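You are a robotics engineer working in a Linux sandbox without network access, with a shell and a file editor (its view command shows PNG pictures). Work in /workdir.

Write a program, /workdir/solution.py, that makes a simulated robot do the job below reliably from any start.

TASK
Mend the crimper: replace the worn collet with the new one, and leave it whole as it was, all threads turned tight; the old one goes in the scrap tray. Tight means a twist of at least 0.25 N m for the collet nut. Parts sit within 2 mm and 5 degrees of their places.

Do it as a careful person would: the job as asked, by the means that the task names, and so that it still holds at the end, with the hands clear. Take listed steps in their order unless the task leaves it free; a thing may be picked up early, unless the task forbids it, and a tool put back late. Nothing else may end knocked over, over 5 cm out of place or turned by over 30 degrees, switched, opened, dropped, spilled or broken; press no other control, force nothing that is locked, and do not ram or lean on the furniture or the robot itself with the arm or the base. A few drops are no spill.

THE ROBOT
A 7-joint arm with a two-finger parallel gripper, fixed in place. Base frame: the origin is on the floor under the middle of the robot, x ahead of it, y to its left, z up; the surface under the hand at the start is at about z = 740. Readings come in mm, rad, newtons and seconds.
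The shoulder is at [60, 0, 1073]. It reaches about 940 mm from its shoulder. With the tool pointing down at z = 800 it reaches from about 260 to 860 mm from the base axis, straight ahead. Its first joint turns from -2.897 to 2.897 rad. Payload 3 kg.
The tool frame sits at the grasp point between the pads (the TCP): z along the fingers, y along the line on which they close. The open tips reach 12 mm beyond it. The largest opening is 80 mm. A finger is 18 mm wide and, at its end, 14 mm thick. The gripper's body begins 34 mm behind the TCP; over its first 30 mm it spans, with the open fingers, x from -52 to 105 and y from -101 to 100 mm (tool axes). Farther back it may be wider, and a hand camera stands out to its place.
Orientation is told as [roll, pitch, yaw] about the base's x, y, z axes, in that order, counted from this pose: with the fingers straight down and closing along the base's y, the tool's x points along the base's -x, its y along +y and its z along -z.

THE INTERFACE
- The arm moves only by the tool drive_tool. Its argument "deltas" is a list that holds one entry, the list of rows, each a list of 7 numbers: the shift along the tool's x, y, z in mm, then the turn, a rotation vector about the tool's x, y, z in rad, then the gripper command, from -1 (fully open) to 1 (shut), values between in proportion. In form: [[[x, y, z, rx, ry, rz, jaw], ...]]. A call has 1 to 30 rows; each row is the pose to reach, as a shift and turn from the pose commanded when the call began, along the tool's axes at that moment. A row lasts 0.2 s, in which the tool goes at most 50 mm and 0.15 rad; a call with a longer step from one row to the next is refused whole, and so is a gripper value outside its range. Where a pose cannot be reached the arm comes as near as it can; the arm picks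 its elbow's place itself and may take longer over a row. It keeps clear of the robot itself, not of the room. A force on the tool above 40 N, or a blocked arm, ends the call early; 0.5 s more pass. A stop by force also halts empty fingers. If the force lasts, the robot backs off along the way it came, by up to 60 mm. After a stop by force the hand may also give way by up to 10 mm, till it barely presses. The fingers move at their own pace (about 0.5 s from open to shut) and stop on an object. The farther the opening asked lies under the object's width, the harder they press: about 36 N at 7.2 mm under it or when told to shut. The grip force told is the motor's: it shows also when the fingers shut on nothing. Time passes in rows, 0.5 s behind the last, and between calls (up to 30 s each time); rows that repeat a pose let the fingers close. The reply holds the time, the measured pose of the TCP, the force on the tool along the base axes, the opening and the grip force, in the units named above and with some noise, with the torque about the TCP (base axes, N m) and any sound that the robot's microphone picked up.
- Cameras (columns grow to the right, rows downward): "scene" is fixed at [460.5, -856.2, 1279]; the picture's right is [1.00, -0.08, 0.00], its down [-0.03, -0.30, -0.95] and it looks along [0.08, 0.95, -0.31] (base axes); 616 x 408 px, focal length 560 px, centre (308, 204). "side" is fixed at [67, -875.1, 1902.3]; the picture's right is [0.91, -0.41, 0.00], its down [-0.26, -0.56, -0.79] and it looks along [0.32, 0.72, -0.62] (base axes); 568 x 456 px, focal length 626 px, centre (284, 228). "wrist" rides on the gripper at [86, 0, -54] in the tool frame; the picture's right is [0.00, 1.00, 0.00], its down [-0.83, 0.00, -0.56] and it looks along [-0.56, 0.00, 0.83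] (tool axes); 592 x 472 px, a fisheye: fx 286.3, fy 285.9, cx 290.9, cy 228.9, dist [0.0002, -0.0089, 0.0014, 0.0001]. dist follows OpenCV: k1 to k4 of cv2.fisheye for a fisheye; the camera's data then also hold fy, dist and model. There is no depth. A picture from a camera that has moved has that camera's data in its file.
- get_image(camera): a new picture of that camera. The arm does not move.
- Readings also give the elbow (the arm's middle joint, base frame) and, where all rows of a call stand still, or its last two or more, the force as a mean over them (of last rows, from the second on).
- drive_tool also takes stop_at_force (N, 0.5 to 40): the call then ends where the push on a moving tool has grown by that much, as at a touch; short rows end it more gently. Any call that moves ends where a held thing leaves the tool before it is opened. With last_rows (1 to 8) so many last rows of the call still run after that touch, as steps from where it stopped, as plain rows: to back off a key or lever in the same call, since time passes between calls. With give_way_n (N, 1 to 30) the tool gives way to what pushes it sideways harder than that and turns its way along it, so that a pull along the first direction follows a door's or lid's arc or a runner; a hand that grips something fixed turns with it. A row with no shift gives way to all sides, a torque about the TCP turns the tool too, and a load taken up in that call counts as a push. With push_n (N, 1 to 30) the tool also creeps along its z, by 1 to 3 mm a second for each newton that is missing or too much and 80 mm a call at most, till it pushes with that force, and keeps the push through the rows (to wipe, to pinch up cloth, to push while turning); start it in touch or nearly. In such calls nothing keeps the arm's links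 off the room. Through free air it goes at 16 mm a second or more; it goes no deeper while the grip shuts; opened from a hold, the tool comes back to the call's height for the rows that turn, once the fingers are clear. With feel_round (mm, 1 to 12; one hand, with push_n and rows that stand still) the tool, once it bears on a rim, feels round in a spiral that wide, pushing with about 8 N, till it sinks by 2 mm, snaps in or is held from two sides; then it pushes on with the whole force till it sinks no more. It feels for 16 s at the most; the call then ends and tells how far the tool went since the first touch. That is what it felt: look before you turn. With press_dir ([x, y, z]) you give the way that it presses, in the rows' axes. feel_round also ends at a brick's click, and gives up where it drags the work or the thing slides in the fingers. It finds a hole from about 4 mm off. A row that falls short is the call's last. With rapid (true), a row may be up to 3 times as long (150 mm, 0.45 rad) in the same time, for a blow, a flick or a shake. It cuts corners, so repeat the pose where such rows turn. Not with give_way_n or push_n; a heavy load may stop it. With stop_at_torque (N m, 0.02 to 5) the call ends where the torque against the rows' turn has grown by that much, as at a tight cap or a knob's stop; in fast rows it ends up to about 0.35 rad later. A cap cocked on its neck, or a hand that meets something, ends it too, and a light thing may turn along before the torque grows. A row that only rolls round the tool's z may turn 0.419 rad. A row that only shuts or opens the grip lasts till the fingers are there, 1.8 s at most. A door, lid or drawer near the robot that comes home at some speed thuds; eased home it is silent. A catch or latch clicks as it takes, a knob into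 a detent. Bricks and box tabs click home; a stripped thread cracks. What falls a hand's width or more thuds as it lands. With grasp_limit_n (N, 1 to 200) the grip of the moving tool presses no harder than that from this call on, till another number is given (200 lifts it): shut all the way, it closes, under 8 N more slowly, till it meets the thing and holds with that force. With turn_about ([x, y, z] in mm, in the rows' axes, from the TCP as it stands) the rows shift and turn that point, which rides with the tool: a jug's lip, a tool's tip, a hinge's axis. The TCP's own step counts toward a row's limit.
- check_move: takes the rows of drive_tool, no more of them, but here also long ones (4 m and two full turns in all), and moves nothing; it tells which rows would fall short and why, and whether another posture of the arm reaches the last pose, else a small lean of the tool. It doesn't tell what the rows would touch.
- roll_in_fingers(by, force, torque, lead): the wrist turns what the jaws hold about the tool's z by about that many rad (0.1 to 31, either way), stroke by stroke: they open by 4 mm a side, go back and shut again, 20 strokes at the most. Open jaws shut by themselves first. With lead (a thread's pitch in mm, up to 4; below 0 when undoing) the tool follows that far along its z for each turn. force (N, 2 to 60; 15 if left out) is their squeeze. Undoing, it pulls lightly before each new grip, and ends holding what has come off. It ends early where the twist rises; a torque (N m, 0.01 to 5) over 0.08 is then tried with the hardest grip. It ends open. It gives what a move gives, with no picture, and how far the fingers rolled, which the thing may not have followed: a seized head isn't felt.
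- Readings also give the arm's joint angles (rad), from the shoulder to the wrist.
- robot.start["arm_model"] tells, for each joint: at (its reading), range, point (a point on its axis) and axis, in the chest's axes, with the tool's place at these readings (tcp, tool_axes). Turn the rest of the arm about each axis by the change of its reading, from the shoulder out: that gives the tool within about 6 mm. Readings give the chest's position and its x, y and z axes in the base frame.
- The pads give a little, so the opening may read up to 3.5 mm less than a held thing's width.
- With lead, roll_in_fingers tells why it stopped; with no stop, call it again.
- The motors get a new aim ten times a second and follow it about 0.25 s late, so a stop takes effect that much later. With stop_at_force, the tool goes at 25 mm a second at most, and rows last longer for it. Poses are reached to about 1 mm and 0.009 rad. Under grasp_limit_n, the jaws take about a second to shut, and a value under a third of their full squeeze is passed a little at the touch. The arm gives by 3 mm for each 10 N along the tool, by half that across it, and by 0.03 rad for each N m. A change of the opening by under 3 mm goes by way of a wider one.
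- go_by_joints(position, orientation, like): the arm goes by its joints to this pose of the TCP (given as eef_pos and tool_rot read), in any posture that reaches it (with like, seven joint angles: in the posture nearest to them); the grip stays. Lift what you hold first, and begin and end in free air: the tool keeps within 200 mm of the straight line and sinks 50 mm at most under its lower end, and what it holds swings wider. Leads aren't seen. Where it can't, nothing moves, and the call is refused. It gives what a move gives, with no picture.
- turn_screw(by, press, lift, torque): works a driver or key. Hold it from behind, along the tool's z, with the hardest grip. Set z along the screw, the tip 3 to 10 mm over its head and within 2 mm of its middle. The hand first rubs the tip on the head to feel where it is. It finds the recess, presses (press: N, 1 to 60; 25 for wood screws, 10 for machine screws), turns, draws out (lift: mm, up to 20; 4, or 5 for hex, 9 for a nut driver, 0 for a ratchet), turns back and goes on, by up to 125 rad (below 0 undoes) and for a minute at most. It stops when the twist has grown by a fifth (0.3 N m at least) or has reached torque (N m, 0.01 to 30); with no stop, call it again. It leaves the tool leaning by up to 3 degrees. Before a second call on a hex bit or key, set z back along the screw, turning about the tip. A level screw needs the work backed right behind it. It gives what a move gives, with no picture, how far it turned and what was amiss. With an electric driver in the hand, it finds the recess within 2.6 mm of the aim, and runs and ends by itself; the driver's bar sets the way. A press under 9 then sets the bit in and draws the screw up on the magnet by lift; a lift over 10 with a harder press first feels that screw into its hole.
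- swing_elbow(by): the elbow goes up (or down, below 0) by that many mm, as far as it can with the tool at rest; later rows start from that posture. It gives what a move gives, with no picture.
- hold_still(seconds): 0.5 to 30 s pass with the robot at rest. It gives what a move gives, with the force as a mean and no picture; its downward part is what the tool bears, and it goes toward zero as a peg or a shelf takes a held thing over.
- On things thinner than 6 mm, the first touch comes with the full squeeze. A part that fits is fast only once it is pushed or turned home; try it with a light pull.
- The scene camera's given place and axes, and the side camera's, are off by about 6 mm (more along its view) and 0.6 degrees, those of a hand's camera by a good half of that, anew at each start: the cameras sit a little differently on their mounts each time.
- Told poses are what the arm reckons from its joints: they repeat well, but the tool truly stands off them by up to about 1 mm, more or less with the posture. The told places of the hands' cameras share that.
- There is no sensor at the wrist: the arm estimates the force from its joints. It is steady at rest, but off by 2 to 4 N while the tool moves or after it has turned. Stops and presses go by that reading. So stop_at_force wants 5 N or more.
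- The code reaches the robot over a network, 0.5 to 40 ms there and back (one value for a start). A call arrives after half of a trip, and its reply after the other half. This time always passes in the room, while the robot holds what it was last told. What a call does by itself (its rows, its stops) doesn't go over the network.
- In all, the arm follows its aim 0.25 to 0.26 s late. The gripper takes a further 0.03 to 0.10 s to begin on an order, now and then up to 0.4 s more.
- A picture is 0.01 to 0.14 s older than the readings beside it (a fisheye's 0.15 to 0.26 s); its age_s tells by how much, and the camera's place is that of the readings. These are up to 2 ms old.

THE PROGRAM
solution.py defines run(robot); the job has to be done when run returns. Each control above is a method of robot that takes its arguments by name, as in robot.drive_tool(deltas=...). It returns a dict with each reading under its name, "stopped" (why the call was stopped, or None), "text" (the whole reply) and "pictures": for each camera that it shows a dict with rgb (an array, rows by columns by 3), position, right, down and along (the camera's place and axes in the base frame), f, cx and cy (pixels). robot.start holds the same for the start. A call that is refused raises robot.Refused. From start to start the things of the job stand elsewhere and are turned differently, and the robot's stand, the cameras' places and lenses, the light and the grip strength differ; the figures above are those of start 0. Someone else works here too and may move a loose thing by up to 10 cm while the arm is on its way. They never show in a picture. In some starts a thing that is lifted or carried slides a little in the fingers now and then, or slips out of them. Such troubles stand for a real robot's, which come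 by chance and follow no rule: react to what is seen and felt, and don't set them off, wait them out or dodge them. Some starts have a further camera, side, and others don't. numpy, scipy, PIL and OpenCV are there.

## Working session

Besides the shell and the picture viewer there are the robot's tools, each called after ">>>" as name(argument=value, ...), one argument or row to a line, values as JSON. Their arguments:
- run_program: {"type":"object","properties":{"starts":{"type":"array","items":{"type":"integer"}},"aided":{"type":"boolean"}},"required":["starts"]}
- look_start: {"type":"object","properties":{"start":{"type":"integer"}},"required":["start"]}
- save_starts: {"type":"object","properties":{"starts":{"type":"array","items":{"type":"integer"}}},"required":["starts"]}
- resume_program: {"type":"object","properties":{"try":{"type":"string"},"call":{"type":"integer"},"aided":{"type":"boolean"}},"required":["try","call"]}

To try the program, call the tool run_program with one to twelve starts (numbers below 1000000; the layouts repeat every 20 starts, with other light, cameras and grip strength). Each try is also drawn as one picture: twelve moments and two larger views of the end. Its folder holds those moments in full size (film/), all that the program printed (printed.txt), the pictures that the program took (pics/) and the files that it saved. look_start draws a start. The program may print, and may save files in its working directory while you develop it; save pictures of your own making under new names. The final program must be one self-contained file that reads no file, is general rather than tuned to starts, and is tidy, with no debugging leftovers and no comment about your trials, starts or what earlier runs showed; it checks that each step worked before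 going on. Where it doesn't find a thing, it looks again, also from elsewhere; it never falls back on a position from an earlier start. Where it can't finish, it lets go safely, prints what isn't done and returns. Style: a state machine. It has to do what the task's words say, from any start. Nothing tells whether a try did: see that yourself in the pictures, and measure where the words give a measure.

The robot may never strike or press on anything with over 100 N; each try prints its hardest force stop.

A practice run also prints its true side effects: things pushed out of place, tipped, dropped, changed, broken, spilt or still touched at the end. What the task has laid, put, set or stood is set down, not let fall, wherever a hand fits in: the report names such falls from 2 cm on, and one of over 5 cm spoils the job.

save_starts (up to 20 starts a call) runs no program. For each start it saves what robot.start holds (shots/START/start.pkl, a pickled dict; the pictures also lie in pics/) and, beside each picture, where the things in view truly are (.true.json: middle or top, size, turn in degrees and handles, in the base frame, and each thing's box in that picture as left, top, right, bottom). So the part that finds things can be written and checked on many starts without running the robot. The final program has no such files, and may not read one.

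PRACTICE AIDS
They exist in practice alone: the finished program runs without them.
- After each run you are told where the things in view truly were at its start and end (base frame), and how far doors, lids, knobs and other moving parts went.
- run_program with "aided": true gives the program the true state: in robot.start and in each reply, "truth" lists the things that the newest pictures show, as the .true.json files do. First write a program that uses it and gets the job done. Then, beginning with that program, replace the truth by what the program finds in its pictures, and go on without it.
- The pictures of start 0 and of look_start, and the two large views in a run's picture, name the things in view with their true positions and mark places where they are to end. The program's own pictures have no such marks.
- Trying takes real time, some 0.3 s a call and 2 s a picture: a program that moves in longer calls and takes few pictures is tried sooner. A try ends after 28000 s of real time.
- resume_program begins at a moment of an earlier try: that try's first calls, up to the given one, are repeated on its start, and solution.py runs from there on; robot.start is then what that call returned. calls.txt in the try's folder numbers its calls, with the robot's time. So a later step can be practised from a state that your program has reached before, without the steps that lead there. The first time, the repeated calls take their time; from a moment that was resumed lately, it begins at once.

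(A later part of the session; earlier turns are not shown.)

View /workdir/runs/052_start32/film.png

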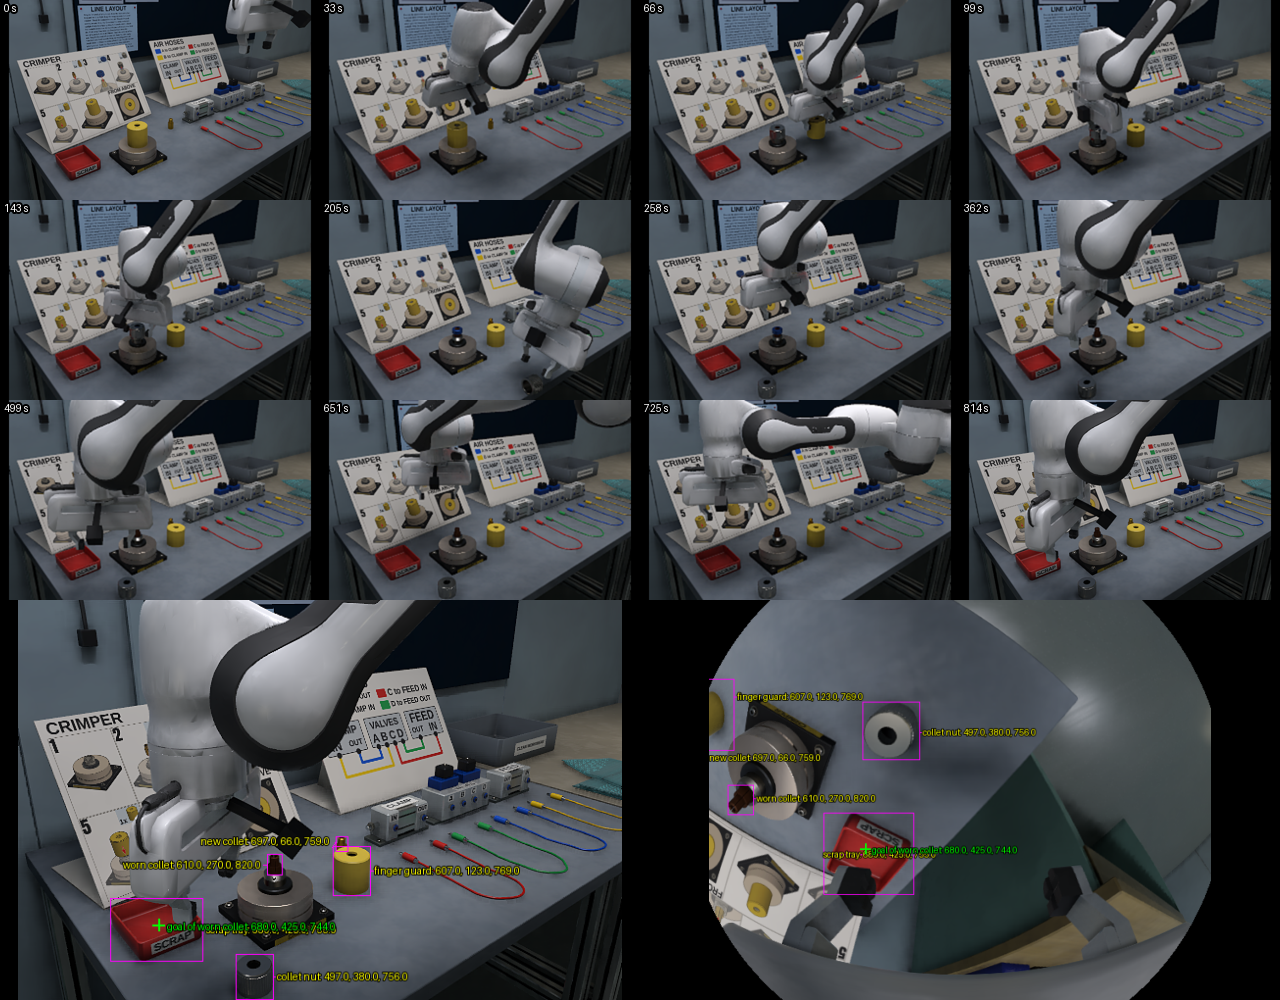

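View /workdir/runs/052_start34/film.png

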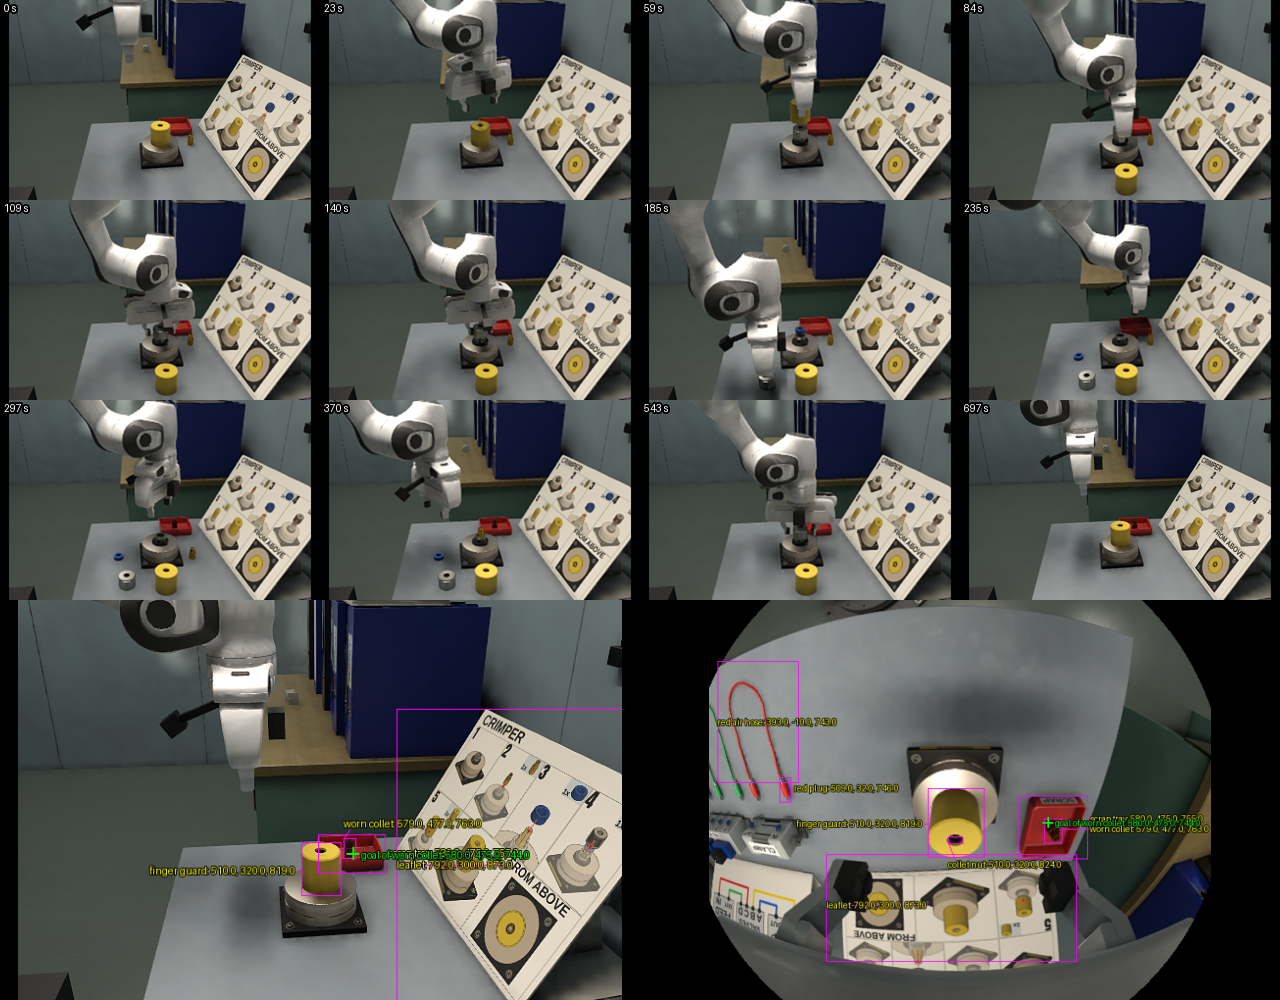

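```bash
cd /workdir; cmp solution.py dev/final_a.py && echo same; wc -l solution.py; grep -n -i -E "open\(|pickle|truth|start [0-9]|trial|imwrite|\.save\(|TODO|debug" solution.py; sed -n 1,140p solution.py
```

```text
same
1635 solution.py
937:    def open(self, play=GRASP_PLAY):
1125:                arm.open()
1479:        self.arm.open(RELEASE_PLAY)
1581:            arm.open()
1599:            arm.open()
1611:        arm.open()
"""Replace a crimper's worn collet with the new one.

From the spindle up the crimper carries a collet, a thrust ring, a collet nut and a
finger guard. All are turned parts, so each is found by fitting the outline of a few
stacked drums to the edges in the wrist camera's pictures. Lengths are in mm, angles
in rad, forces in N.

The job is a state machine (Job.run). Every step looks before it grips and looks again
afterwards; after a setback the hand is freed and the step begins anew.
"""
import contextlib
import enum
import itertools
from dataclasses import dataclass, replace
from typing import NamedTuple

import cv2
import numpy as np
from scipy.spatial.transform import Rotation

UP = np.array([0., 0., 1.])
TOOL_DOWN = np.diag([-1., 1., -1.])
SHOULDER = np.array([60., 0., 1073.])
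NOMINAL_TABLE = 740.
WORK_RADIUS = 450.
CLUTTER = 85.          # height taken for unknown things on the table
TALLEST = 280.         # and for the tallest
GOOD_MATCH = .3        # least agreement of a model with a picture where the thing is expected
FAINT_MATCH = .22      # in the shade of the tray
SURE_MATCH = .53       # and anywhere else

TIP_REACH = 12.        # finger tips beyond the TCP
PALM_DEPTH = 34.       # gripper body behind the TCP
WRIST_DEPTH = 207.     # and the wrist
FULL_OPENING = 80.
GRASP_PLAY = 18.       # by this much the fingers open wider than a part to take it
RELEASE_PLAY = 11.     # and by this much to let it go
LOOK_HEIGHT = 50.      # the hand looks from this far over the pose that it is going to
GRIP_FORCE = 34.
TOUCH_FORCE = 7.

TILTS = np.arange(-.6, .91, .05)    # of the hand, for fallen parts
SET_DOWN_TILTS = (-.45, .85)        # those that leave the hand clear of the table
LYING_LEAN = .4                     # let go with its axis this near to level, a part stays on its side

PITCH = 1.5
THREAD_LENGTH = 5.3    # the nut's way from the first turn to its seat
STROKE = 2.6           # turn of the wrist between two grips
STROKE_LEAD = PITCH * STROKE / (2 * np.pi)
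NUT_PULL = 3.2         # lift that tries whether the nut is on its thread
TIGHT = 0.25           # N m
TIGHTENING_TORQUE = 0.4


# ---------------------------------------------------------------- shapes

@dataclass(frozen=True)
class Shape:
    """A turned part. Heights run along its axis, from its foot."""
    name: str
    drums: tuple          # (radius, from, to) of the solid cylinders
    rims: tuple           # (radius, height) of the circles that show as edges
    colour: str = "grey"
    seat: float = 0.      # height of its foot over the table when it is fitted
    hold: float = 0.      # height at which the TCP takes it
    settles: float = 0.   # let go with less lean than this, it drops onto its foot
    reversible: bool = False

    @property
    def radius(self):
        return max(drum[0] for drum in self.drums)

    @property
    def height(self):
        return max(drum[2] for drum in self.drums)


CRIMPER = Shape("crimper", ((54.7, 46, 49.7), (25, 49.7, 60), (15.8, 69, 74.5)),
                ((54.7, 49.7), (25, 49.7), (25, 60), (15.8, 74.5), (10.5, 74.5)))
GUARD = Shape("finger guard", ((29.4, .4, 55.7), (27.4, 55.7, 58)),
              ((29.45, .4), (29.4, 55.7), (27.4, 57.9), (8.7, 58), (26, 0)),
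              "yellow", seat=50, hold=42, settles=.55)
NUT = Shape("collet nut", ((21.6, 0, 31.8), (20.5, 31.8, 33)),
            ((21.7, .1), (21.6, 31.8), (20.5, 33), (8.1, 33), (16.5, 0)),
            "grey", seat=67.7, hold=21, settles=.6)
RING = Shape("thrust ring", ((14.9, 0, 11.2), (14, 11.2, 12)), ((14.95, .6), (14.9, 11.2), (7.9, 12), (7.9, 0)),
             "blue", seat=85, hold=14.5, settles=.8, reversible=True)
NEW = Shape("new collet", ((9.9, 0, 24.2), (6.8, 24.2, 38)),
            ((9.8, .9), (9.9, 24.2), (6.8, 37), (4.1, 38), (4.1, 0)),
            "yellow", seat=61, hold=28, settles=.4)
WORN = replace(NEW, name="worn collet", colour="brown")
TRAY = Shape("scrap tray", ((55, 0, 30),), (), "red")

PLATE_TOP, PLATE_REACH, DECK_TOP, DECK_RADIUS = 10., 88., 50., 55.
BOLT_TOP, BOLT_REACH = 16., 71.     # the plate is bolted down at its corners, square to the table
TRAY_SIZE, TRAY_FLOOR = np.array([110., 90.]), 4.
LEAFLET_SLOPE = 1.45

# Tests on redness and yellowness, both logarithmic and against the table's.
COLOURS = {
    "yellow": lambda red, yellow: (yellow > .5) & (red > -.05) & (red < .5 * yellow),
    "brown": lambda red, yellow: (red > .3) & (red > .55 * yellow) & (red < 1.4 * yellow),
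    "red": lambda red, yellow: (red > .6) & (red > 1.2 * yellow),
    "blue": lambda red, yellow: (yellow < -.4) & (red < -.15),
    "grey": lambda red, yellow: (abs(red) < .22) & (abs(yellow) < .38),
}


def unit(vectors):
    return vectors / (np.linalg.norm(vectors, axis=-1, keepdims=True) + 1e-12)


def turn(rotation_vector):
    return cv2.Rodrigues(np.array(rotation_vector, float))[0]


def tool_axes(yaw, tilt=0.):
    """The tool pointing down, turned by yaw, its camera side raised by tilt."""
    return turn(UP * yaw) @ TOOL_DOWN @ turn([0, tilt, 0])


def circle(radius, height, count, start=0.):
    angles = start + np.linspace(0, 2 * np.pi, count, endpoint=False)
    return np.c_[radius * np.cos(angles), radius * np.sin(angles), np.full(count, float(height))]


def grid(*ranges):
    return np.array(list(itertools.product(*ranges)), float)


def disc(radius):
    return cv2.getStructuringElement(cv2.MORPH_ELLIPSE, (2 * radius + 1, 2 * radius + 1))


@dataclass
class Body:
    """A shape at a pose. The last column of axes runs from its foot to its top."""
    shape: Shape
    centre: np.ndarray
    axes: np.ndarray
```

```bash
cd /workdir; ls runs | tail -30; cat runs/052_start32/printed.txt | tail -60
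```

```text
048_start6
048_start9
049_start14
049_start16
049_start18
049_start19
049_start3
049_start8
049_start9
050_start16
051_start0
051_start14
051_start18
051_start19
051_start2
051_start4
051_start7
051_start8
052_start28
052_start29
052_start30
052_start31
052_start32
052_start33
052_start34
052_start35
052_start36
052_start37
052_start38
052_start39
Done: find the crimper, the tray and the new collet
Done: take off the finger guard
Setback (take off the collet nut): the collet nut slipped out of the fingers
Done: take off the collet nut
Setback (take off the thrust ring): the thrust ring slipped out of the fingers
Setback (take off the thrust ring): the thrust ring wasn't found
Setback (take off the thrust ring): the thrust ring wasn't found
Setback (take off the thrust ring): the thrust ring wasn't found
Setback (take off the thrust ring): the thrust ring wasn't found
Setback (take off the thrust ring): the thrust ring wasn't found
Setback (take off the thrust ring): a pose was out of reach
Setback (take off the thrust ring): the thrust ring wasn't found
Not done: take off the thrust ring; put the worn collet in the scrap tray; fit the new collet; fit the thrust ring; screw the collet nut on and tighten it; fit the finger guard; check the finished job
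```

```bash
cd /workdir; sed -n 780,1635p solution.py | head -440
```

```text
        points = (spots[:, None] + around).reshape(-1, 3)
        hits, looks = np.zeros(len(points)), np.zeros(len(points))
        for view in views:
            shown = view.shows(points, self.bodies(shape))
            clear = np.all([(step[:, 2] - self.table > self.at(heights, step))
                            for step in np.linspace(points, view.eye, 12)[1:7]], axis=0)
            hits += shown * np.where(clear, 1, .5) * view.read(view.coloured(shape.colour) & ~view.bare_table(), points)
            looks += shown
        hits, looks = hits.reshape(len(spots), -1).sum(1), looks.reshape(len(spots), -1).sum(1)
        likely, found = hits / (looks + 3) * np.where(self.at(self.bare, spots), 1, .7), []
        while len(found) < count and likely.max(initial=0) > .15:
            spot = spots[likely.argmax()]
            found.append(spot)
            likely[(np.linalg.norm(spots - spot, axis=1) < 12 + radius / 2) & (spots[:, 2] == spot[2])] = 0
        return found

    def candidates(self, shape, views):
        """(agreement, pose) of what may be the part, the best first: loose, or anywhere on the spindle."""
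        others = self.bodies(shape)
        groups = [resting_poses(shape, spot, spot[2], 18) for spot in self.coloured_spots(shape, views)]
        guesses = [pose for group in groups for pose in best_shifts(group, views, others, level_shifts(14, 2), 2)]
        threaded = [self.fitted_part(shape, rise) for rise in range(0, 36, 3)]
        rated = []
        for guess in guesses + best_shifts(threaded, views, others, level_shifts(2, 1), 1):
            body = fitted(guess, views, others, (5, 5, 2, .1, .1, .2))
            in_sight = np.mean([view.shows(body.inner_points(), others) for view in views])
            if self.has_room_for(body):
                rated.append((agreement(body, views, others) * min(in_sight / .6, 1), body))
        return sorted(rated, key=lambda pair: -pair[0])


# ---------------------------------------------------------------- the arm

class Setback(Exception):
    """A step did not work out; it is begun again with a fresh look."""


class OutOfReach(Setback):
    """No pose of the hand does what is wanted."""


class Arm:
    """Moves the tool by poses in the base frame and keeps track of the commanded pose."""

    def __init__(self, robot):
        self.robot, self.reading = robot, robot.start
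        self.width = FULL_OPENING
        self.held = None          # the part in the fingers, in the tool's frame
        self.cramped = False      # whether a joint has run into its end
        self.take_measured_pose()

    @property
    def measured_position(self):
        return np.array(self.reading["eef_pos"], float)

    @property
    def measured_axes(self):
        return Rotation.from_euler("xyz", self.reading["tool_rot"]).as_matrix() @ TOOL_DOWN

    @property
    def opening(self):
        return self.reading["opening"]

    @property
    def load(self):
        """The held part in the base frame."""
        return self.held.moved(self.measured_axes, self.measured_position)

    def take_load(self, body):
        self.held = in_tool_frame(body, self.measured_position, self.measured_axes)

    def take_measured_pose(self):
        self.position, self.axes = self.measured_position, self.measured_axes
        rough_yaw = np.arctan2(self.position[1], self.position[0]) - self.reading["joint angles"][6]
        self.yaw = np.unwrap([rough_yaw, np.arctan2(-self.axes[0, 1], self.axes[1, 1])])[1]
        self.tilt = np.arcsin(self.axes[2, 0])

    def rows(self, poses):
        """The rows of drive_tool for these (position, yaw, tilt)."""
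        jaw, rows, turned = float(np.clip(1 - 2 * self.width / FULL_OPENING, -1, 1)), [], np.zeros(3)
        for position, yaw, tilt in poses:
            # Past half a turn the rotation vector has to go on growing, not flip.
            short = Rotation.from_matrix(self.axes.T @ tool_axes(yaw, tilt)).as_rotvec()
            turned = min(short, short - 2 * np.pi * unit(short), key=lambda way: np.linalg.norm(way - turned))
            rows.append([*((position - self.position) @ self.axes).tolist(), *turned.tolist(), jaw])
        return rows

    def reaches(self, pose):
        """Whether the arm can get from here to this pose, coming from above."""
        position, yaw, tilt, *_ = pose
        start, over = [*self.position, self.yaw, self.tilt], [*(position + LOOK_HEIGHT * UP), yaw, tilt]
        way = [(pose[:3], *pose[3:]) for pose in np.linspace(start, over, 4)[1:]]
        reply = self.robot.check_move(deltas=[self.rows([*way, (position, yaw, tilt)])])
        return "every row is in reach" in reply["text"]

    def drive(self, poses, **options):
        """Run through the poses; False if a touch that was asked for ended that early."""
        self.reading = self.robot.drive_tool(deltas=[self.rows([*poses, poses[-1]])], **options)
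        stopped = self.reading["stopped"] or ""
        fell_short = "out of reach" in self.reading["text"]
        way = poses[-1][0] - self.position
        if fell_short or (stopped and "on the row's line" not in stopped):
            self.take_measured_pose()
        else:
            gone = (self.measured_position - self.position) @ way / max(way @ way, 1e-9) if stopped else 1
            self.position, (self.yaw, self.tilt) = self.position + gone * way, poses[-1][1:]
            self.axes = tool_axes(self.yaw, self.tilt)
        self.cramped |= fell_short
        self.check_grip()
        if fell_short:
            raise Setback("a pose was out of reach")
        if stopped and "stop_at_force" not in options:
            raise Setback(f"the arm was {stopped}")
        return not stopped

    def check_grip(self):
        if self.held and (self.opening < 6 or "left the tool" in (self.reading["stopped"] or "")):
            name, self.held = self.held.shape.name, None
            raise Setback(f"the {name} slipped out of the fingers")

    def move(self, position=None, yaw=None, tilt=None, step=35., swing=.13, **options):
        """A straight move, in rows of at most step and swing."""
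        start = np.array([*self.position, self.yaw, self.tilt])
        end = np.array([*(self.position if position is None else position),
                        self.yaw if yaw is None else yaw, self.tilt if tilt is None else tilt])
        count = int(max(np.linalg.norm((end - start)[:3]) / step, np.linalg.norm((end - start)[3:]) / swing)) + 1
        poses = [(pose[:3], *pose[3:]) for pose in np.linspace(start, end, count + 1)[1:]]
        return all(self.drive(poses[first:first + 29], **options) for first in range(0, count, 29))

    def rise(self, by, **options):
        return self.move(self.position + by * UP, **options)

    def unwind(self, height):
        """Rise as far toward this height as the joints allow, and there take up the usual posture."""
        with contextlib.suppress(Setback):
            self.rise(max(height - self.position[2], 0))
        position = within_reach(np.array([*self.position[:2], height]), 550)
        bearing = float(np.arctan2(position[1], position[0]))
        self.reading = self.robot.go_by_joints(position=position.tolist(), orientation=[0, 0, bearing],
                                               like=[bearing, 0, 0, 2.2, 0, .9, 0])
        self.take_measured_pose()
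        self.cramped = False
        self.check_grip()

    def touch_down(self, height, force=TOUCH_FORCE, step=2.):
        """Sink slowly to this height; True if something was met on the way."""
        return not self.move([*self.position[:2], height], step=step, stop_at_force=force)

    def follows_pull(self, by):
        """Pull lightly, by way of the arm's give: True if the gripped thing comes along."""
        before = self.measured_position[2]
        self.rise(by, step=1.2)
        follows = self.measured_position[2] > before + by / 2
        if not follows:
            self.rise(-by)
        return follows

    def open(self, play=GRASP_PLAY):
        self.width, self.held = min(self.opening + play, FULL_OPENING), None
        self.move()

    def close(self):
        self.width = 0.
        self.move(grasp_limit_n=GRIP_FORCE)

    def settle(self):
        self.reading = self.robot.hold_still(seconds=.8)
        self.check_grip()


# ---------------------------------------------------------------- the job

class State(enum.Enum):
    SURVEY = "find the crimper, the tray and the new collet"
    PULL_GUARD = "take off the finger guard"
    UNDO_NUT = "take off the collet nut"
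    LIFT_RING = "take off the thrust ring"
    SCRAP_COLLET = "put the worn collet in the scrap tray"
    FIT_COLLET = "fit the new collet"
    FIT_RING = "fit the thrust ring"
    FIT_NUT = "screw the collet nut on and tighten it"
    FIT_GUARD = "fit the finger guard"
    CHECK = "check the finished job"
    RECOVER = "free the hand"
    TAKE_STOCK = "look whether the loose parts are where they were"
    GIVE_UP = "give up"
    LET_GO = "let go where the hand is"
    DONE = "done"


ATTEMPTS = 8
SLIDE = 12.                       # room left for a carried part to slide down in the fingers
# Poses from the crimper's foot that map the table and show the camera's mounting error: x, y, z, yaw, tilt.
SURVEY_POSES = ((-130, 0, 260, 0, 0), (0, 0, 260, 0, 0), (0, 0, 180, 1.6, 0), (0, 0, 180, -1.1, 0),
                (70, 0, 180, 0, 0), (0, 0, 165, 0, .45), (0, 0, 165, 0, -.35), (0, 0, 140, 0, 0))
# Places, from the crimper, to look for a thing that isn't where it was.
LOOKOUTS = ((-110, 0), (20, -170), (20, 150), (100, 0), (-130, -190), (-130, 170))
# Offsets at which a part is tried on the spindle; the camera judges x less well than y.
FEELING_PATTERN = ((0, 0), (0, 0), (-.9, 0), (.9, 0), (0, -.8), (0, .8), (-1.8, 0), (1.8, 0),
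                   (-1, -1), (1, 1), (-1, 1), (1, -1), (-2.8, 0), (2.8, 0), (0, -1.7), (0, 1.7))


class Job:
    def __init__(self, robot):
        self.robot, self.arm = robot, Arm(robot)
        self.camera = Camera(robot.start["pictures"]["wrist"], self.arm.position, self.arm.axes)
        self.bench = None
        self.tried = []           # poses that didn't bring the present step on
        self.placed = set()       # shapes that the hand itself has put where they belong
        self.steps = {
            State.SURVEY: self.survey,
            State.PULL_GUARD: lambda: self.take_off(GUARD),
            State.UNDO_NUT: lambda: self.take_off(NUT),
            State.LIFT_RING: lambda: self.take_off(RING),
            State.SCRAP_COLLET: self.scrap,
            State.FIT_COLLET: lambda: self.put_on(NEW),
            State.FIT_RING: lambda: self.put_on(RING),
            State.FIT_NUT: self.put_on_nut,
            State.FIT_GUARD: lambda: self.put_on(GUARD),
            State.CHECK: self.check,
        }

    def run(self):
        """The state machine: each step leads to the next, a setback by way of RECOVER back to the step."""
        to_do, setbacks = list(self.steps), 0
        state = to_do[0]
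        while state is not State.DONE:
            try:
                if state is State.RECOVER:
                    self.free_hand()
                    state = State.TAKE_STOCK if self.bench and setbacks > 1 else to_do[0]
                elif state is State.TAKE_STOCK:
                    self.take_stock()
                    state = to_do[0]
                elif state is State.GIVE_UP:
                    print("Not done:", "; ".join(step.value for step in to_do))
                    self.free_hand()
                    state = State.DONE
                elif state is State.LET_GO:
                    self.let_go_here()
                    state = State.DONE
                else:
                    self.steps[state]()
                    print("Done:", to_do.pop(0).value)
                    self.tried.clear()
                    setbacks, state = 0, to_do[0] if to_do else State.DONE
            except (Setback, self.robot.Refused) as trouble:
                print(f"Setback ({state.value}): {trouble}")
                setbacks += 1
                way_out = {State.GIVE_UP: State.LET_GO, State.LET_GO: State.DONE}
                state = way_out.get(state, State.RECOVER if setbacks < ATTEMPTS else State.GIVE_UP)

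    # ------------------------------------------------------------ steps

    def survey(self):
        """Look at the crimper from all round: calibrate the camera, map the table, find tray and new collet."""
        self.bench = None
        crimper = self.find_crimper()
        views = []
        for *offset, yaw, tilt in SURVEY_POSES:
            self.arm.move(crimper.foot + offset, yaw, tilt)
            views.append(self.look())
        self.calibrate(views, crimper)
        self.bench = bench = Bench(crimper)
        for shape in (GUARD, NUT, RING, WORN):
            bench.parts[shape] = bench.fitted_part(shape)
        bench.find_edges(views)
        for view in views:
            bench.note(view)
        if not bench.find_tray(views[:5], bench.bodies()):
            self.search_tray()
        self.search(NEW, views[:5])

    def take_off(self, shape):
        """Take a part off the spindle and stand it on the table."""
        body = self.locate(shape)
        if self.bench.on_spindle(body):
            self.pick(body)
            self.park()
        self.stand_up(shape)

    def scrap(self):
        """Set the worn collet down in the tray; if it has fallen in, there is one try at doing that properly."""
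        bench = self.bench
        if not (WORN in bench.parts and bench.on_spindle(bench.parts[WORN])) and self.tray_holds_scrap():
            if WORN in self.placed:
                return
            self.placed.add(WORN)
        self.pick(self.locate(WORN))
        self.set_down(lambda: bench.tray.places(), lambda view, _: self.tray_stays(view))
        self.placed.add(WORN)
        if not self.tray_holds_scrap():
            raise Setback("the worn collet isn't in the tray")

    def put_on(self, shape, rise=0.):
        """Bring a part home on the spindle; rise is how far over its seat it comes to rest."""
        bench = self.bench
        home = bench.table + shape.seat + rise

        def is_home(body):
            return bench.on_spindle(body) and body.lean < .07 and body.foot[2] < home + 2.5

        body = self.locate(shape)
        if not bench.on_spindle(body) and not bench.on_table(body):
            body = self.stand_up(shape)
        if shape not in self.placed or not is_home(body):
            self.pick(body)
            self.insert(home)
            if shape is GUARD:
                self.latch()
            self.let_go()
            self.placed.add(shape)
            if not is_home(self.locate(shape)):
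                raise Setback(f"the {shape.name} isn't home")

    def put_on_nut(self):
        """Set the nut on its thread unless it is there, tighten it, and look whether it is down."""
        bench = self.bench

        def height_over_seat():
            nut = self.locate(NUT)
            return nut.foot[2] - bench.table - NUT.seat if bench.on_spindle(nut) else np.inf

        if height_over_seat() > THREAD_LENGTH / 2:
            self.placed.discard(NUT)
            self.put_on(NUT, rise=THREAD_LENGTH)
            self.start_thread(bench.parts[NUT])
        else:
            self.reach_down(self.plan_grasp(bench.parts[NUT]))
        self.tighten()
        if height_over_seat() > 1.2:
            raise Setback("the collet nut isn't all the way down")

    def check(self):
        """Look at the tray and the guard once more, mend what is amiss, and draw back."""
        self.scrap()
        self.put_on(GUARD)
        self.hover(self.bench.crimper.foot + [-100, 0, 240], 0)

    def free_hand(self):
        """Draw back, and set down what the hand holds."""
        arm = self.arm
        table = self.bench.table if self.bench else NOMINAL_TABLE
        if arm.width == 0 and not arm.held:
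            with contextlib.suppress(Setback):
                arm.open()
        if arm.cramped:
            arm.unwind(table + TALLEST + 60)
        if arm.held:
            self.draw_off()
            self.park()
        else:
            arm.rise(max(table + 160 - arm.position[2], 0))

    def take_stock(self):
        """Find the parts on the table anew; one that fell may have knocked them."""
        for shape, body in list(self.bench.parts.items()):
            if self.bench.on_table(body):
                self.locate(shape)

    def let_go_here(self):
        """The last resort: lower what the hand holds till it rests on something."""
        if self.arm.held and self.arm.touch_down(self.bench.table):
            self.let_go()

    # ------------------------------------------------------------ looking

    def look(self):
        self.arm.settle()
        rgb = self.robot.get_image(camera="wrist")["pictures"]["wrist"]["rgb"]
        view = View(self.camera, rgb, self.arm.measured_position, self.arm.measured_axes, self.arm.opening)
        if self.bench:
            self.bench.note(view)
        return view

    def find_crimper(self):
        """Find the guard on the crimper's deck: in one view from afar, then with a second from nearer."""
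        arm = self.arm
        arm.rise(max(NOMINAL_TABLE + 300 - arm.position[2], 0))
        height = arm.position[2]
        spots = grid(np.arange(250, 800, 10), np.arange(-600, 610, 10), [NOMINAL_TABLE + GUARD.seat])
        spots = spots[np.linalg.norm(spots[:, :2], axis=1) < 830]
        points = (spots[:, None] + np.vstack([circle(24, 50, 8), circle(24, 15, 8)])).reshape(-1, 3)
        for lookout in ((430, 200), (430, 50), (380, 350), (430, -150), (380, -350)):
            arm.move([*lookout, height], 0, 0)
            far = self.look()
            yellow = (far.read(far.coloured("yellow"), points) & far.shows(points)).reshape(len(spots), -1).mean(1)
            guesses = []
            while yellow.max() > .3 and len(guesses) < 40:
                spot = spots[yellow.argmax()]
                guesses.append(Body.standing(GUARD, spot, spot[2]))
                yellow[np.linalg.norm(spots - spot, axis=1) < 30] = 0
            for guard in best_shifts(guesses, [far], [], level_shifts(20, 2), 3):
                if agreement(fitted(guard, [far], [], (5, 5, 5, 1e-4, 1e-4, 1e-4)), [far], []) < GOOD_MATCH:
                    continue
                arm.move([*(guard.centre[:2] - [60, 0]), height])
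                near = self.look()
                guard, = best_shifts([guard], [near], [], level_shifts(20, 2), 1)
                crimper = Body.standing(CRIMPER, guard.centre, guard.foot[2] - GUARD.seat)
                self.fit_crimper([near], crimper, guard, calibrate=False)
                if min(agreement(guard, [near], []), agreement(crimper, [near], [guard])) > GOOD_MATCH:
                    table = circle(120, 0, 60) + crimper.foot
                    self.camera.cast[:2] = np.median(near.read(near.tint, table), axis=0)[:2]
                    return Body.standing(CRIMPER, crimper.centre, NOMINAL_TABLE)
        raise Setback("the crimper wasn't found")

    def fit_crimper(self, views, crimper, guard, calibrate):
        """Fit crimper and guard as one; with calibrate, also how the camera sits on the hand."""
        foot = crimper.foot

        def adjust(x):
            crimper.centre = foot + x[:3] + CRIMPER.height / 2 * UP
            guard.centre = crimper.foot + (GUARD.seat + GUARD.height / 2) * UP
            if calibrate:
                self.camera.correct(x[3:])

        fit(views, [crimper, guard], [], adjust, [20] * 3 + ([4] * 3 + [.008] * 3) * calibrate,
            (14, 10, 6, 4, 3, 2, 2) if calibrate else (5, 3, 2))

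    def calibrate(self, views, crimper):
        guard = Body.standing(GUARD, crimper.centre, crimper.foot[2] + GUARD.seat)
        self.fit_crimper(views, crimper, guard, calibrate=True)
        if min(agreement(guard, [view], []) for view in views) < GOOD_MATCH:
            self.camera.correct(np.zeros(6))
            raise Setback("the views of the crimper don't agree")

    def lookouts(self, first):
        """Pairs of views from above, at this place first and then all round the crimper."""
        for xy in (first[:2], *(self.bench.spindle + LOOKOUTS)):
            views = []
            for yaw in (-.6, .6):
                self.hover(within_reach(np.array([*xy, self.bench.table + 170]), 760), yaw, width=FULL_OPENING)
                views.append(self.look())
            yield views

    def search_tray(self):
        bench = self.bench
        for views in self.lookouts(bench.tray.centre if bench.tray else bench.spindle):
            if bench.find_tray(views, self.in_the_way()):
                return
```

```bash
cd /workdir; sed -n 1220,1635p solution.py
```

```text
        raise Setback("the scrap tray wasn't found")

    def in_the_way(self):
        return [*self.bench.bodies(), *([self.arm.load] if self.arm.held else [])]

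    def search(self, shape, at_hand=None):
        """Find a part in whatever pose; at_hand are views to try before new ones are taken."""
        bench, doubtful, tried = self.bench, [], []

        def is_there(body):
            if any(np.linalg.norm(body.centre - place) < 15 for place in tried):
                return False
            tried.append(body.centre)
            return self.inspect(body)

        for views in itertools.chain([at_hand] if at_hand else [], self.lookouts(self.arm.position)):
            bench.find_tray(views, bench.bodies())
            for score, body in bench.candidates(shape, views):
                if views is at_hand and score > SURE_MATCH and bench.on_table(body):
                    bench.parts[shape] = Body.standing(shape, body.centre, bench.table)
                    return
                if score < GOOD_MATCH:
                    doubtful.append((score, body))
                elif is_there(body):
                    return
        for score, body in sorted(doubtful, key=lambda pair: -pair[0])[:12]:
            if score > GOOD_MATCH / 2 and is_there(body):
                return
        raise Setback(f"the {shape.name} wasn't found")

    def inspect(self, guess):
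        """Look closely from two sides for the part's pose; True if a third look bears that out."""
        bench, shape = self.bench, guess.shape
        low, high = yaw_limits(guess.centre)
        if abs(guess.axis[2]) > .7:
            yaws = (-.9, .9)
        else:
            first = (guess.heading - low + .3) % np.pi + low - .3
            yaws = np.clip([first, first + np.pi], low, high)
        views = []
        for yaw in yaws:
            self.hover(within_reach(guess.centre + (shape.radius + LOOK_HEIGHT) * UP, 810), yaw, width=FULL_OPENING)
            views.append(self.look())
        others = bench.bodies()
        resting = [pose for level in bench.supports(guess.centre[:2])
                   for pose in resting_poses(shape, guess.centre, level, 24)]
        guesses = [guess, *best_shifts([guess, *resting], views, others, level_shifts(12, 1), 5)]
        found = [fitted(pose, views, others, (4, 4, 4, .2, .2, .2), reaches=(6, 4, 3, 2, 2)) for pose in guesses]
        body = max(found, key=lambda body: agreement(body, views, others))
        return agreement(body, views, others) > SURE_MATCH and bench.has_room_for(body) and self.confirm(body)

    def confirm(self, guess):
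        """Look from right above the pose that would take the part; note it on the map, or strike it off."""
        bench, shape = self.bench, guess.shape
        bench.parts[shape] = guess
        try:
            self.hover_over(self.plan_grasp(guess))
        except OutOfReach:
            del bench.parts[shape]
            return False
        views, others = [self.look()], bench.bodies(shape)
        if bench.on_spindle(guess):
            guess, = best_shifts([guess], views, others, grid([0], [0], np.arange(-7, 7.1, .5)), 1)
            guess = fitted(guess, views, others, (.01, 1, 2, 1e-4, 1e-4, 1e-4))
            if shape is not NUT and abs(guess.foot[2] - bench.table - shape.seat) < 2:
                guess = bench.fitted_part(shape)
        else:
            guess, = best_shifts([guess], views, others, level_shifts(8, 1), 1)
        bench.parts[shape] = fitted(guess, views, others, (3, 3, .01, 1e-3, 1e-3, .1))
        if agreement(bench.parts[shape], views, others) < GOOD_MATCH:
            del bench.parts[shape]
        return shape in bench.parts

    def locate(self, shape):
        """Make sure where a part is; search for it if it isn't where it was."""
        if shape not in self.bench.parts or not self.confirm(self.bench.parts[shape]):
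            self.search(shape)
        return self.bench.parts[shape]

    def tray_holds_scrap(self):
        """Look into the tray from above: whether the worn collet rests on its floor."""
        bench = self.bench
        for _ in range(3):
            self.hover(within_reach(bench.tray.foot + 110 * UP, 810), 0., width=FULL_OPENING)
            view = self.look()
            if self.tray_stays(view):
                break
        for score, body in bench.candidates(WORN, [view]):
            if score > FAINT_MATCH and bench.tray.holds(body.centre) and body.bottom < bench.table + TRAY_FLOOR + 4:
                bench.parts[WORN] = body
                return True
        return False

    def tray_stays(self, view):
        """Whether the view shows the tray where it was; if not, it is found anew."""
        before = self.bench.tray.centre
        if not self.bench.find_tray([view], self.in_the_way()):
            self.search_tray()
            return False
        return np.linalg.norm(self.bench.tray.centre - before) < 4

    def is_free(self, view, place):
        """Whether the view shows bare table at this place; if not, the place is struck off the map."""
        bench, radius = self.bench, self.arm.held.shape.radius + 14
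        points = level_shifts(radius, 2)
        points = points[np.linalg.norm(points, axis=1) < radius] + place
        points = points[view.shows(points) & ~view.read(view.silhouette(self.arm.load, 7), points)]
        tint = view.read(view.tint, points) - self.camera.cast
        foreign = (view.read(view.steepness, points) > .5) | (abs(tint[:, :2]).max(1) > .3)
        if foreign.sum() > .02 * len(points):
            bench.bare[bench.footprint(circle(radius, 0, 16) + place) > 0] = False
            return False
        return True

    def check_hold(self, view):
        """Measure how the part sits in the fingers; it may have slid or swung between the pads."""
        expected, frame, shape = self.arm.load, view.axes, self.arm.held.shape
        slides = grid((-8, 0, 8), [0], np.arange(-4, shape.height - shape.hold + TIP_REACH, 8)) @ frame.T
        swings = [turn(frame[:, 1] * angle) for angle in np.arange(-.7, .71, .1)]
        guesses = [expected.moved(swing, view.position - swing @ view.position + slide)
                   for swing in swings for slide in slides]
        guesses = best_shifts(guesses, [view], [], grid(range(-4, 5), [0], range(-4, 5)) @ frame.T, 4)
        steady = fitted(expected, [view], [], (.5, .3, .05, 1e-3, 1e-3, 1e-3), frame, (3, 2, 2))
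        slid = [fitted(guess, [view], [], (3, .3, 3, .003, .1, .003), frame, (6, 4, 3, 2, 2))
                for guess in [expected, *guesses]]
        body = max([steady, *slid], key=lambda body: agreement(body, [view], []) + .05 * (body is steady)
                   - np.linalg.norm(body.centre - expected.centre) / 250)
        if agreement(body, [view], []) > GOOD_MATCH:
            self.arm.take_load(body)

    # ------------------------------------------------------------ planning

    def best_pose(self, options, shape):
        """Of the (cost, pose), the cheapest that is in reach and leaves the hand room."""
        hindrance, refused = self.bench.hindrance(shape), []
        rated = [(cost + hindrance(pose) + 160 * sum(map(pose.is_like, self.tried)), pose) for cost, pose in options]
        for cost, pose in sorted(rated, key=lambda option: option[0]):
            if np.isinf(cost) or len(refused) > 40:
                break
            if not any(map(pose.is_like, refused)):
                if self.arm.reaches(pose):
                    return pose
                refused.append(pose)
        raise OutOfReach(f"no pose of the hand suits the {shape.name}")

    def plan_grasp(self, body):
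        """A pose that takes the part; a fallen one so that it can be stood up, or else only moved."""
        if self.bench.on_spindle(body):
            return Pose(body.foot + body.shape.hold * UP, 0., 0., 2 * body.shape.radius)
        options = [(cost + 2 * abs(pose.yaw), pose.drawn_back(body))
                   for cost, pose in (*side_grasps(body), *end_grasps(body))]
        return self.best_pose([(cost, pose) for cost, pose in options if pose], body.shape)

    def plan_set_down(self, places):
        """A pose that stands the held part at one of the places; failing that, on its side or on its top."""
        held, upright, options = self.arm.held, upright_tilt(self.arm.held), []
        shape, hindrance = held.shape, self.bench.hindrance(held.shape)
        tilts = TILTS
        if shape is not WORN:
            tilts = [0.] if abs(held.axis[1]) > .7 else [upright, 0.] if abs(upright) < .2 else TILTS
        rests = ((0, shape.settles), (np.pi / 2, LYING_LEAN), (np.pi, shape.settles))
        for yaw, tilt, (lean, tolerance) in itertools.product(np.arange(-1.6, 3.3, .4), tilts, rests):
            body = held.moved(tool_axes(yaw, tilt), 0)
            if abs(body.lean - lean) > tolerance:
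                continue
            offset = np.array([*body.centre[:2], body.bottom])
            for cost, place in places:
                cost += 2 * abs(yaw) + 40 * abs(body.lean - lean) + (20 * abs(tilt) if shape is WORN else 40 * lean)
                if lean == np.pi / 2 and shape is not WORN:
                    cost += min(200, *map(hindrance, righting_poses(body.moved(np.eye(3), place - offset))))
                options.append((cost, Pose(place - offset, yaw, tilt, self.arm.opening, RELEASE_PLAY)))
        return self.best_pose(options, shape)

    # ------------------------------------------------------------ moving

    def hover(self, position, yaw, tilt=0., width=None):
        """Go over all that is in the way to this pose, or as low over it as is safe."""
        arm, bench = self.arm, self.bench
        if width and not arm.held:
            arm.width = width
        heights = np.maximum(cv2.dilate(bench.heights(), disc(3)) + (SLIDE if arm.held else 0), 50)
        start, end = np.array([*arm.position[:2], 0, arm.yaw, arm.tilt]), np.array([*position[:2], 0, yaw, tilt])
        lowest = []
        for pose in np.linspace(start, end, int(np.linalg.norm((end - start) * [1, 1, 1, 100, 100]) / 8) + 2):
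            axes = tool_axes(*pose[3:])
            points = hand_points(pose[:3], axes, max(arm.width, arm.opening))
            if arm.held:
                points = np.vstack([points, arm.held.moved(axes, pose[:3]).corners()])
            lowest.append(14 - bench.clearance(heights, points))
        level, height = max(lowest), max(position[2], lowest[-1])
        if np.allclose([*arm.position, arm.yaw, arm.tilt], [*position[:2], height, yaw, tilt], atol=.05):
            return
        if level > arm.position[2] + 2:
            arm.rise(level - arm.position[2])
        arm.move([*position[:2], max(level, height)], yaw, tilt)
        if level > height + 2:
            arm.rise(height - level)

    def hover_over(self, pose):
        self.hover(pose.position + LOOK_HEIGHT * UP, pose.yaw, pose.tilt, pose.width)

    def reach_down(self, pose):
        """From above a part, bring the open fingers round it."""
        arm, height = self.arm, pose.position[2]
        self.hover_over(pose)
        arm.move([*pose.position[:2], arm.position[2]], pose.yaw, pose.tilt)
        if arm.touch_down(height, TOUCH_FORCE + 2, step=5) and arm.position[2] > height + 8:
            raise Setback("the fingers met something on their way down")

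    def grip(self, span):
        self.arm.close()
        if not span - 4 < self.arm.opening < span + 1:
            raise Setback("the fingers didn't close on the part alone")

    def take(self, body):
        """From now on the gripped part rides with the hand, centred and squared by the pads."""
        arm = self.arm
        arm.take_load(body)
        axis = arm.held.axis
        squared = unit(axis * ([0, 1, 0] if abs(axis[1]) > .7 else [1, 0, 1]))
        arm.held.axes = turn(np.cross(axis, squared)) @ arm.held.axes
        arm.held.centre[1] = 0
        del self.bench.parts[body.shape]
        self.placed.discard(body.shape)

    def pick(self, body):
        """Grip the part and lift it clear; the nut has to be undone first."""
        self.tried.append(self.plan_grasp(body))
        self.reach_down(self.tried[-1])
        if body.shape is NUT and self.bench.on_spindle(body):
            self.unscrew(body)
        else:
            self.grip(self.tried[-1].span)
            self.take(body)
        self.tried.pop()
        self.draw_off()

    def draw_off(self):
        """Lift the held part straight up, gently, till it is clear of what it sat on."""
        arm, bench = self.arm, self.bench
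        over_spindle = np.linalg.norm(arm.load.centre[:2] - bench.spindle) < 20
        rise = bench.stack_top() + 4 - arm.load.bottom if over_spindle else 10
        if rise > 0:
            arm.rise(rise, step=6)

    def let_go(self):
        """Open and draw back; the part is expected to settle where it is."""
        body, shape, bench = self.arm.load, self.arm.held.shape, self.bench
        lowest = body.bottom
        support = min([*bench.supports(body.centre[:2]), bench.table], key=lambda level: abs(level - lowest))
        if bench.on_spindle(body):
            settled = Body.standing(shape, bench.spindle, body.foot[2])
        elif body.lean < shape.settles:
            settled = Body.standing(shape, body.foot, support)
        elif body.lean > np.pi - shape.settles:
            settled = Body.standing(shape, body.reversed().foot, support).reversed()
        else:
            settled = lying(shape, body.centre, support, body.heading)
        bench.parts[shape] = settled
        self.arm.open(RELEASE_PLAY)
        self.arm.rise(LOOK_HEIGHT, step=15)

    def set_down(self, places, is_ready):
        """Set the held part down at one of the places, once a look from above shows it to be ready."""
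        arm = self.arm
        for _ in range(5):
            position, yaw, tilt, *_ = pose = self.plan_set_down(places())
            planned = arm.held.moved(tool_axes(yaw, tilt), position)
            self.hover_over(pose)
            view = self.look()
            self.check_hold(view)
            body = arm.held.moved(tool_axes(yaw, tilt), position)
            steady = abs(body.lean - planned.lean) < .15 and np.linalg.norm((body.centre - planned.centre)[:2]) < 3
            if is_ready(view, np.array([*body.centre[:2], self.bench.table])) and steady:
                break
        else:
            raise Setback("no place was found to set the part down")
        if body.lean > body.shape.settles:
            self.tried.append(pose)
        height = position[2] + planned.bottom - body.bottom
        arm.rise(min(height + 30 - arm.position[2], 0), step=20)
        if not arm.touch_down(height - 14) or arm.position[2] > height + 22:
            raise Setback("the part didn't touch down where the table should be")
        self.let_go()

    def park(self):
        """Set the held part down on a free place of the table."""
        shape = self.arm.held.shape
        self.set_down(lambda: self.bench.free_places(shape, 16), self.is_free)

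    def stand_up(self, shape):
        """See that a part stands upright on the table; a fallen one is turned in up to two goes."""
        for _ in range(4):
            body = self.locate(shape)
            if self.bench.on_table(body):
                return body
            self.pick(body)
            self.park()
        raise Setback(f"the {shape.name} doesn't stand")

    def insert(self, home):
        """Lower the held part onto the spindle till its foot is at this height; feel round if it catches."""
        arm, bench = self.arm, self.bench
        mouth = bench.stack_top()

        def pose(xy, height):
            tilt, shape = upright_tilt(arm.held), arm.held.shape
            if abs(tilt) > .35 or np.linalg.norm(arm.held.foot) > shape.hold + 8:
                raise Setback(f"the {shape.name} has slid in the fingers")
            return np.array([*xy, height]) - tool_axes(0, tilt) @ arm.held.foot, 0., tilt

        self.hover(*pose(bench.spindle, mouth + 14))
        for offset in np.array(FEELING_PATTERN):
            if not offset.any():
                view = self.look()
                self.check_hold(view)
                spindle = fitted(bench.crimper, [view], [*bench.parts.values(), arm.load],
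                                 (.5, .5, .3, 1e-4, 1e-4, 1e-4), reaches=(3, 2, 2)).centre[:2]
            arm.move(*pose(spindle + offset, arm.load.foot[2]), step=10)
            arm.move(*pose(spindle + offset, mouth + 3), step=10)
            miss = np.array([*(spindle + offset - arm.load.foot[:2]), 0])
            arm.move(arm.position + miss)
            arm.touch_down(arm.position[2] + home - 7 - arm.load.foot[2])
            # The tips of a tilted hand can land on the spindle just before the part is down.
            if arm.load.foot[2] < home + 1.5 + 6 * abs(arm.tilt):
                return
            arm.rise(mouth + 5 - arm.load.foot[2], step=6)
        raise Setback(f"the {arm.held.shape.name} doesn't go home")

    def latch(self):
        """Press the held guard into its catch till a light pull no longer lifts it."""
        arm = self.arm
        for depth in (4, 6, 8):
            arm.rise(-depth, step=1)
            arm.settle()
            arm.rise(arm.measured_position[2] - arm.position[2], step=2)
            if not arm.follows_pull(1.6):
                return
        raise Setback("the finger guard doesn't latch")

    # ------------------------------------------------------------ the thread

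    def stroke_yaws(self):
        first = yaw_limits(self.bench.spindle)[0] + .3
        return first, first + STROKE

    def unscrew(self, nut):
        """With the fingers round the nut, undo it stroke by stroke till a light pull lifts it."""
        arm = self.arm
        first, last = self.stroke_yaws()
        position = np.array([*self.bench.spindle, nut.foot[2] + NUT.hold])
        nearly_off = self.bench.table + NUT.seat + THREAD_LENGTH + NUT.hold - 2 * STROKE_LEAD
        for _ in range(16):
            arm.move(position, step=10)
            arm.move(yaw=first, swing=.35)
            self.grip(2 * NUT.radius)
            if position[2] > nearly_off and arm.follows_pull(NUT_PULL):
                self.take(Body.standing(NUT, arm.measured_position, arm.measured_position[2] - NUT.hold))
                return
            position = position + STROKE_LEAD * UP
            arm.move(position, last, swing=.3)
            arm.open()
        raise Setback("the collet nut doesn't come off")

    def start_thread(self, nut):
        """Turn the nut under a light push till a pull no longer lifts it."""
        arm = self.arm
        first, last = self.stroke_yaws()
        position = np.array([*self.bench.spindle, nut.foot[2] + NUT.hold])
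        self.reach_down(self.plan_grasp(nut))
        for _ in range(5):
            arm.move(position, step=10)
            arm.move(yaw=last, swing=.35)
            self.grip(2 * NUT.radius)
            loose = arm.follows_pull(NUT_PULL)
            if loose:
                arm.move(position - 1.5 * UP, step=1)
                arm.move(position - (1.5 + STROKE_LEAD) * UP, first)
            arm.move([*position[:2], position[2] - STROKE_LEAD * loose], step=1)
            arm.open()
            if not loose:
                return
        raise Setback("the collet nut doesn't catch its thread")

    def firm_twist(self, position):
        """Turn the nut on with a firm grip; the twist that it bears while the pads slip on it."""
        arm, twists = self.arm, []
        arm.move(position, self.stroke_yaws()[1] - .3, 0.)
        self.grip(2 * NUT.radius)
        while len(twists) < 17 and arm.move(yaw=arm.yaw - .1, swing=.06, stop_at_force=30):
            twists.append(arm.reading["wrist_torque"][2])
        arm.open()
        return np.median(twists[1:]) if len(twists) > 8 else 0.

    def tighten(self):
        """Run the nut down till the twist rises, then make sure of that twist with a stroke of its own."""
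        arm, bench = self.arm, self.bench
        seated = bench.fitted_part(NUT)
        position = seated.foot + NUT.hold * UP
        for by in (20, *[6] * 7):
            arm.move([*position[:2], max(arm.position[2], position[2])], np.mean(self.stroke_yaws()), 0.)
            arm.reading = self.robot.roll_in_fingers(by=by, torque=TIGHTENING_TORQUE, lead=PITCH)
            arm.take_measured_pose()
            if by == 20 and not arm.reading["stopped"]:
                continue
            twist = self.firm_twist(position)
            print(f"Twist on the collet nut: {twist:.2f} N m")
            if twist > 1.2 * TIGHT:
                bench.parts[NUT] = seated
                arm.rise(LOOK_HEIGHT, step=15)
                return
        raise Setback("the collet nut doesn't come tight")


def run(robot):
    Job(robot).run()
```

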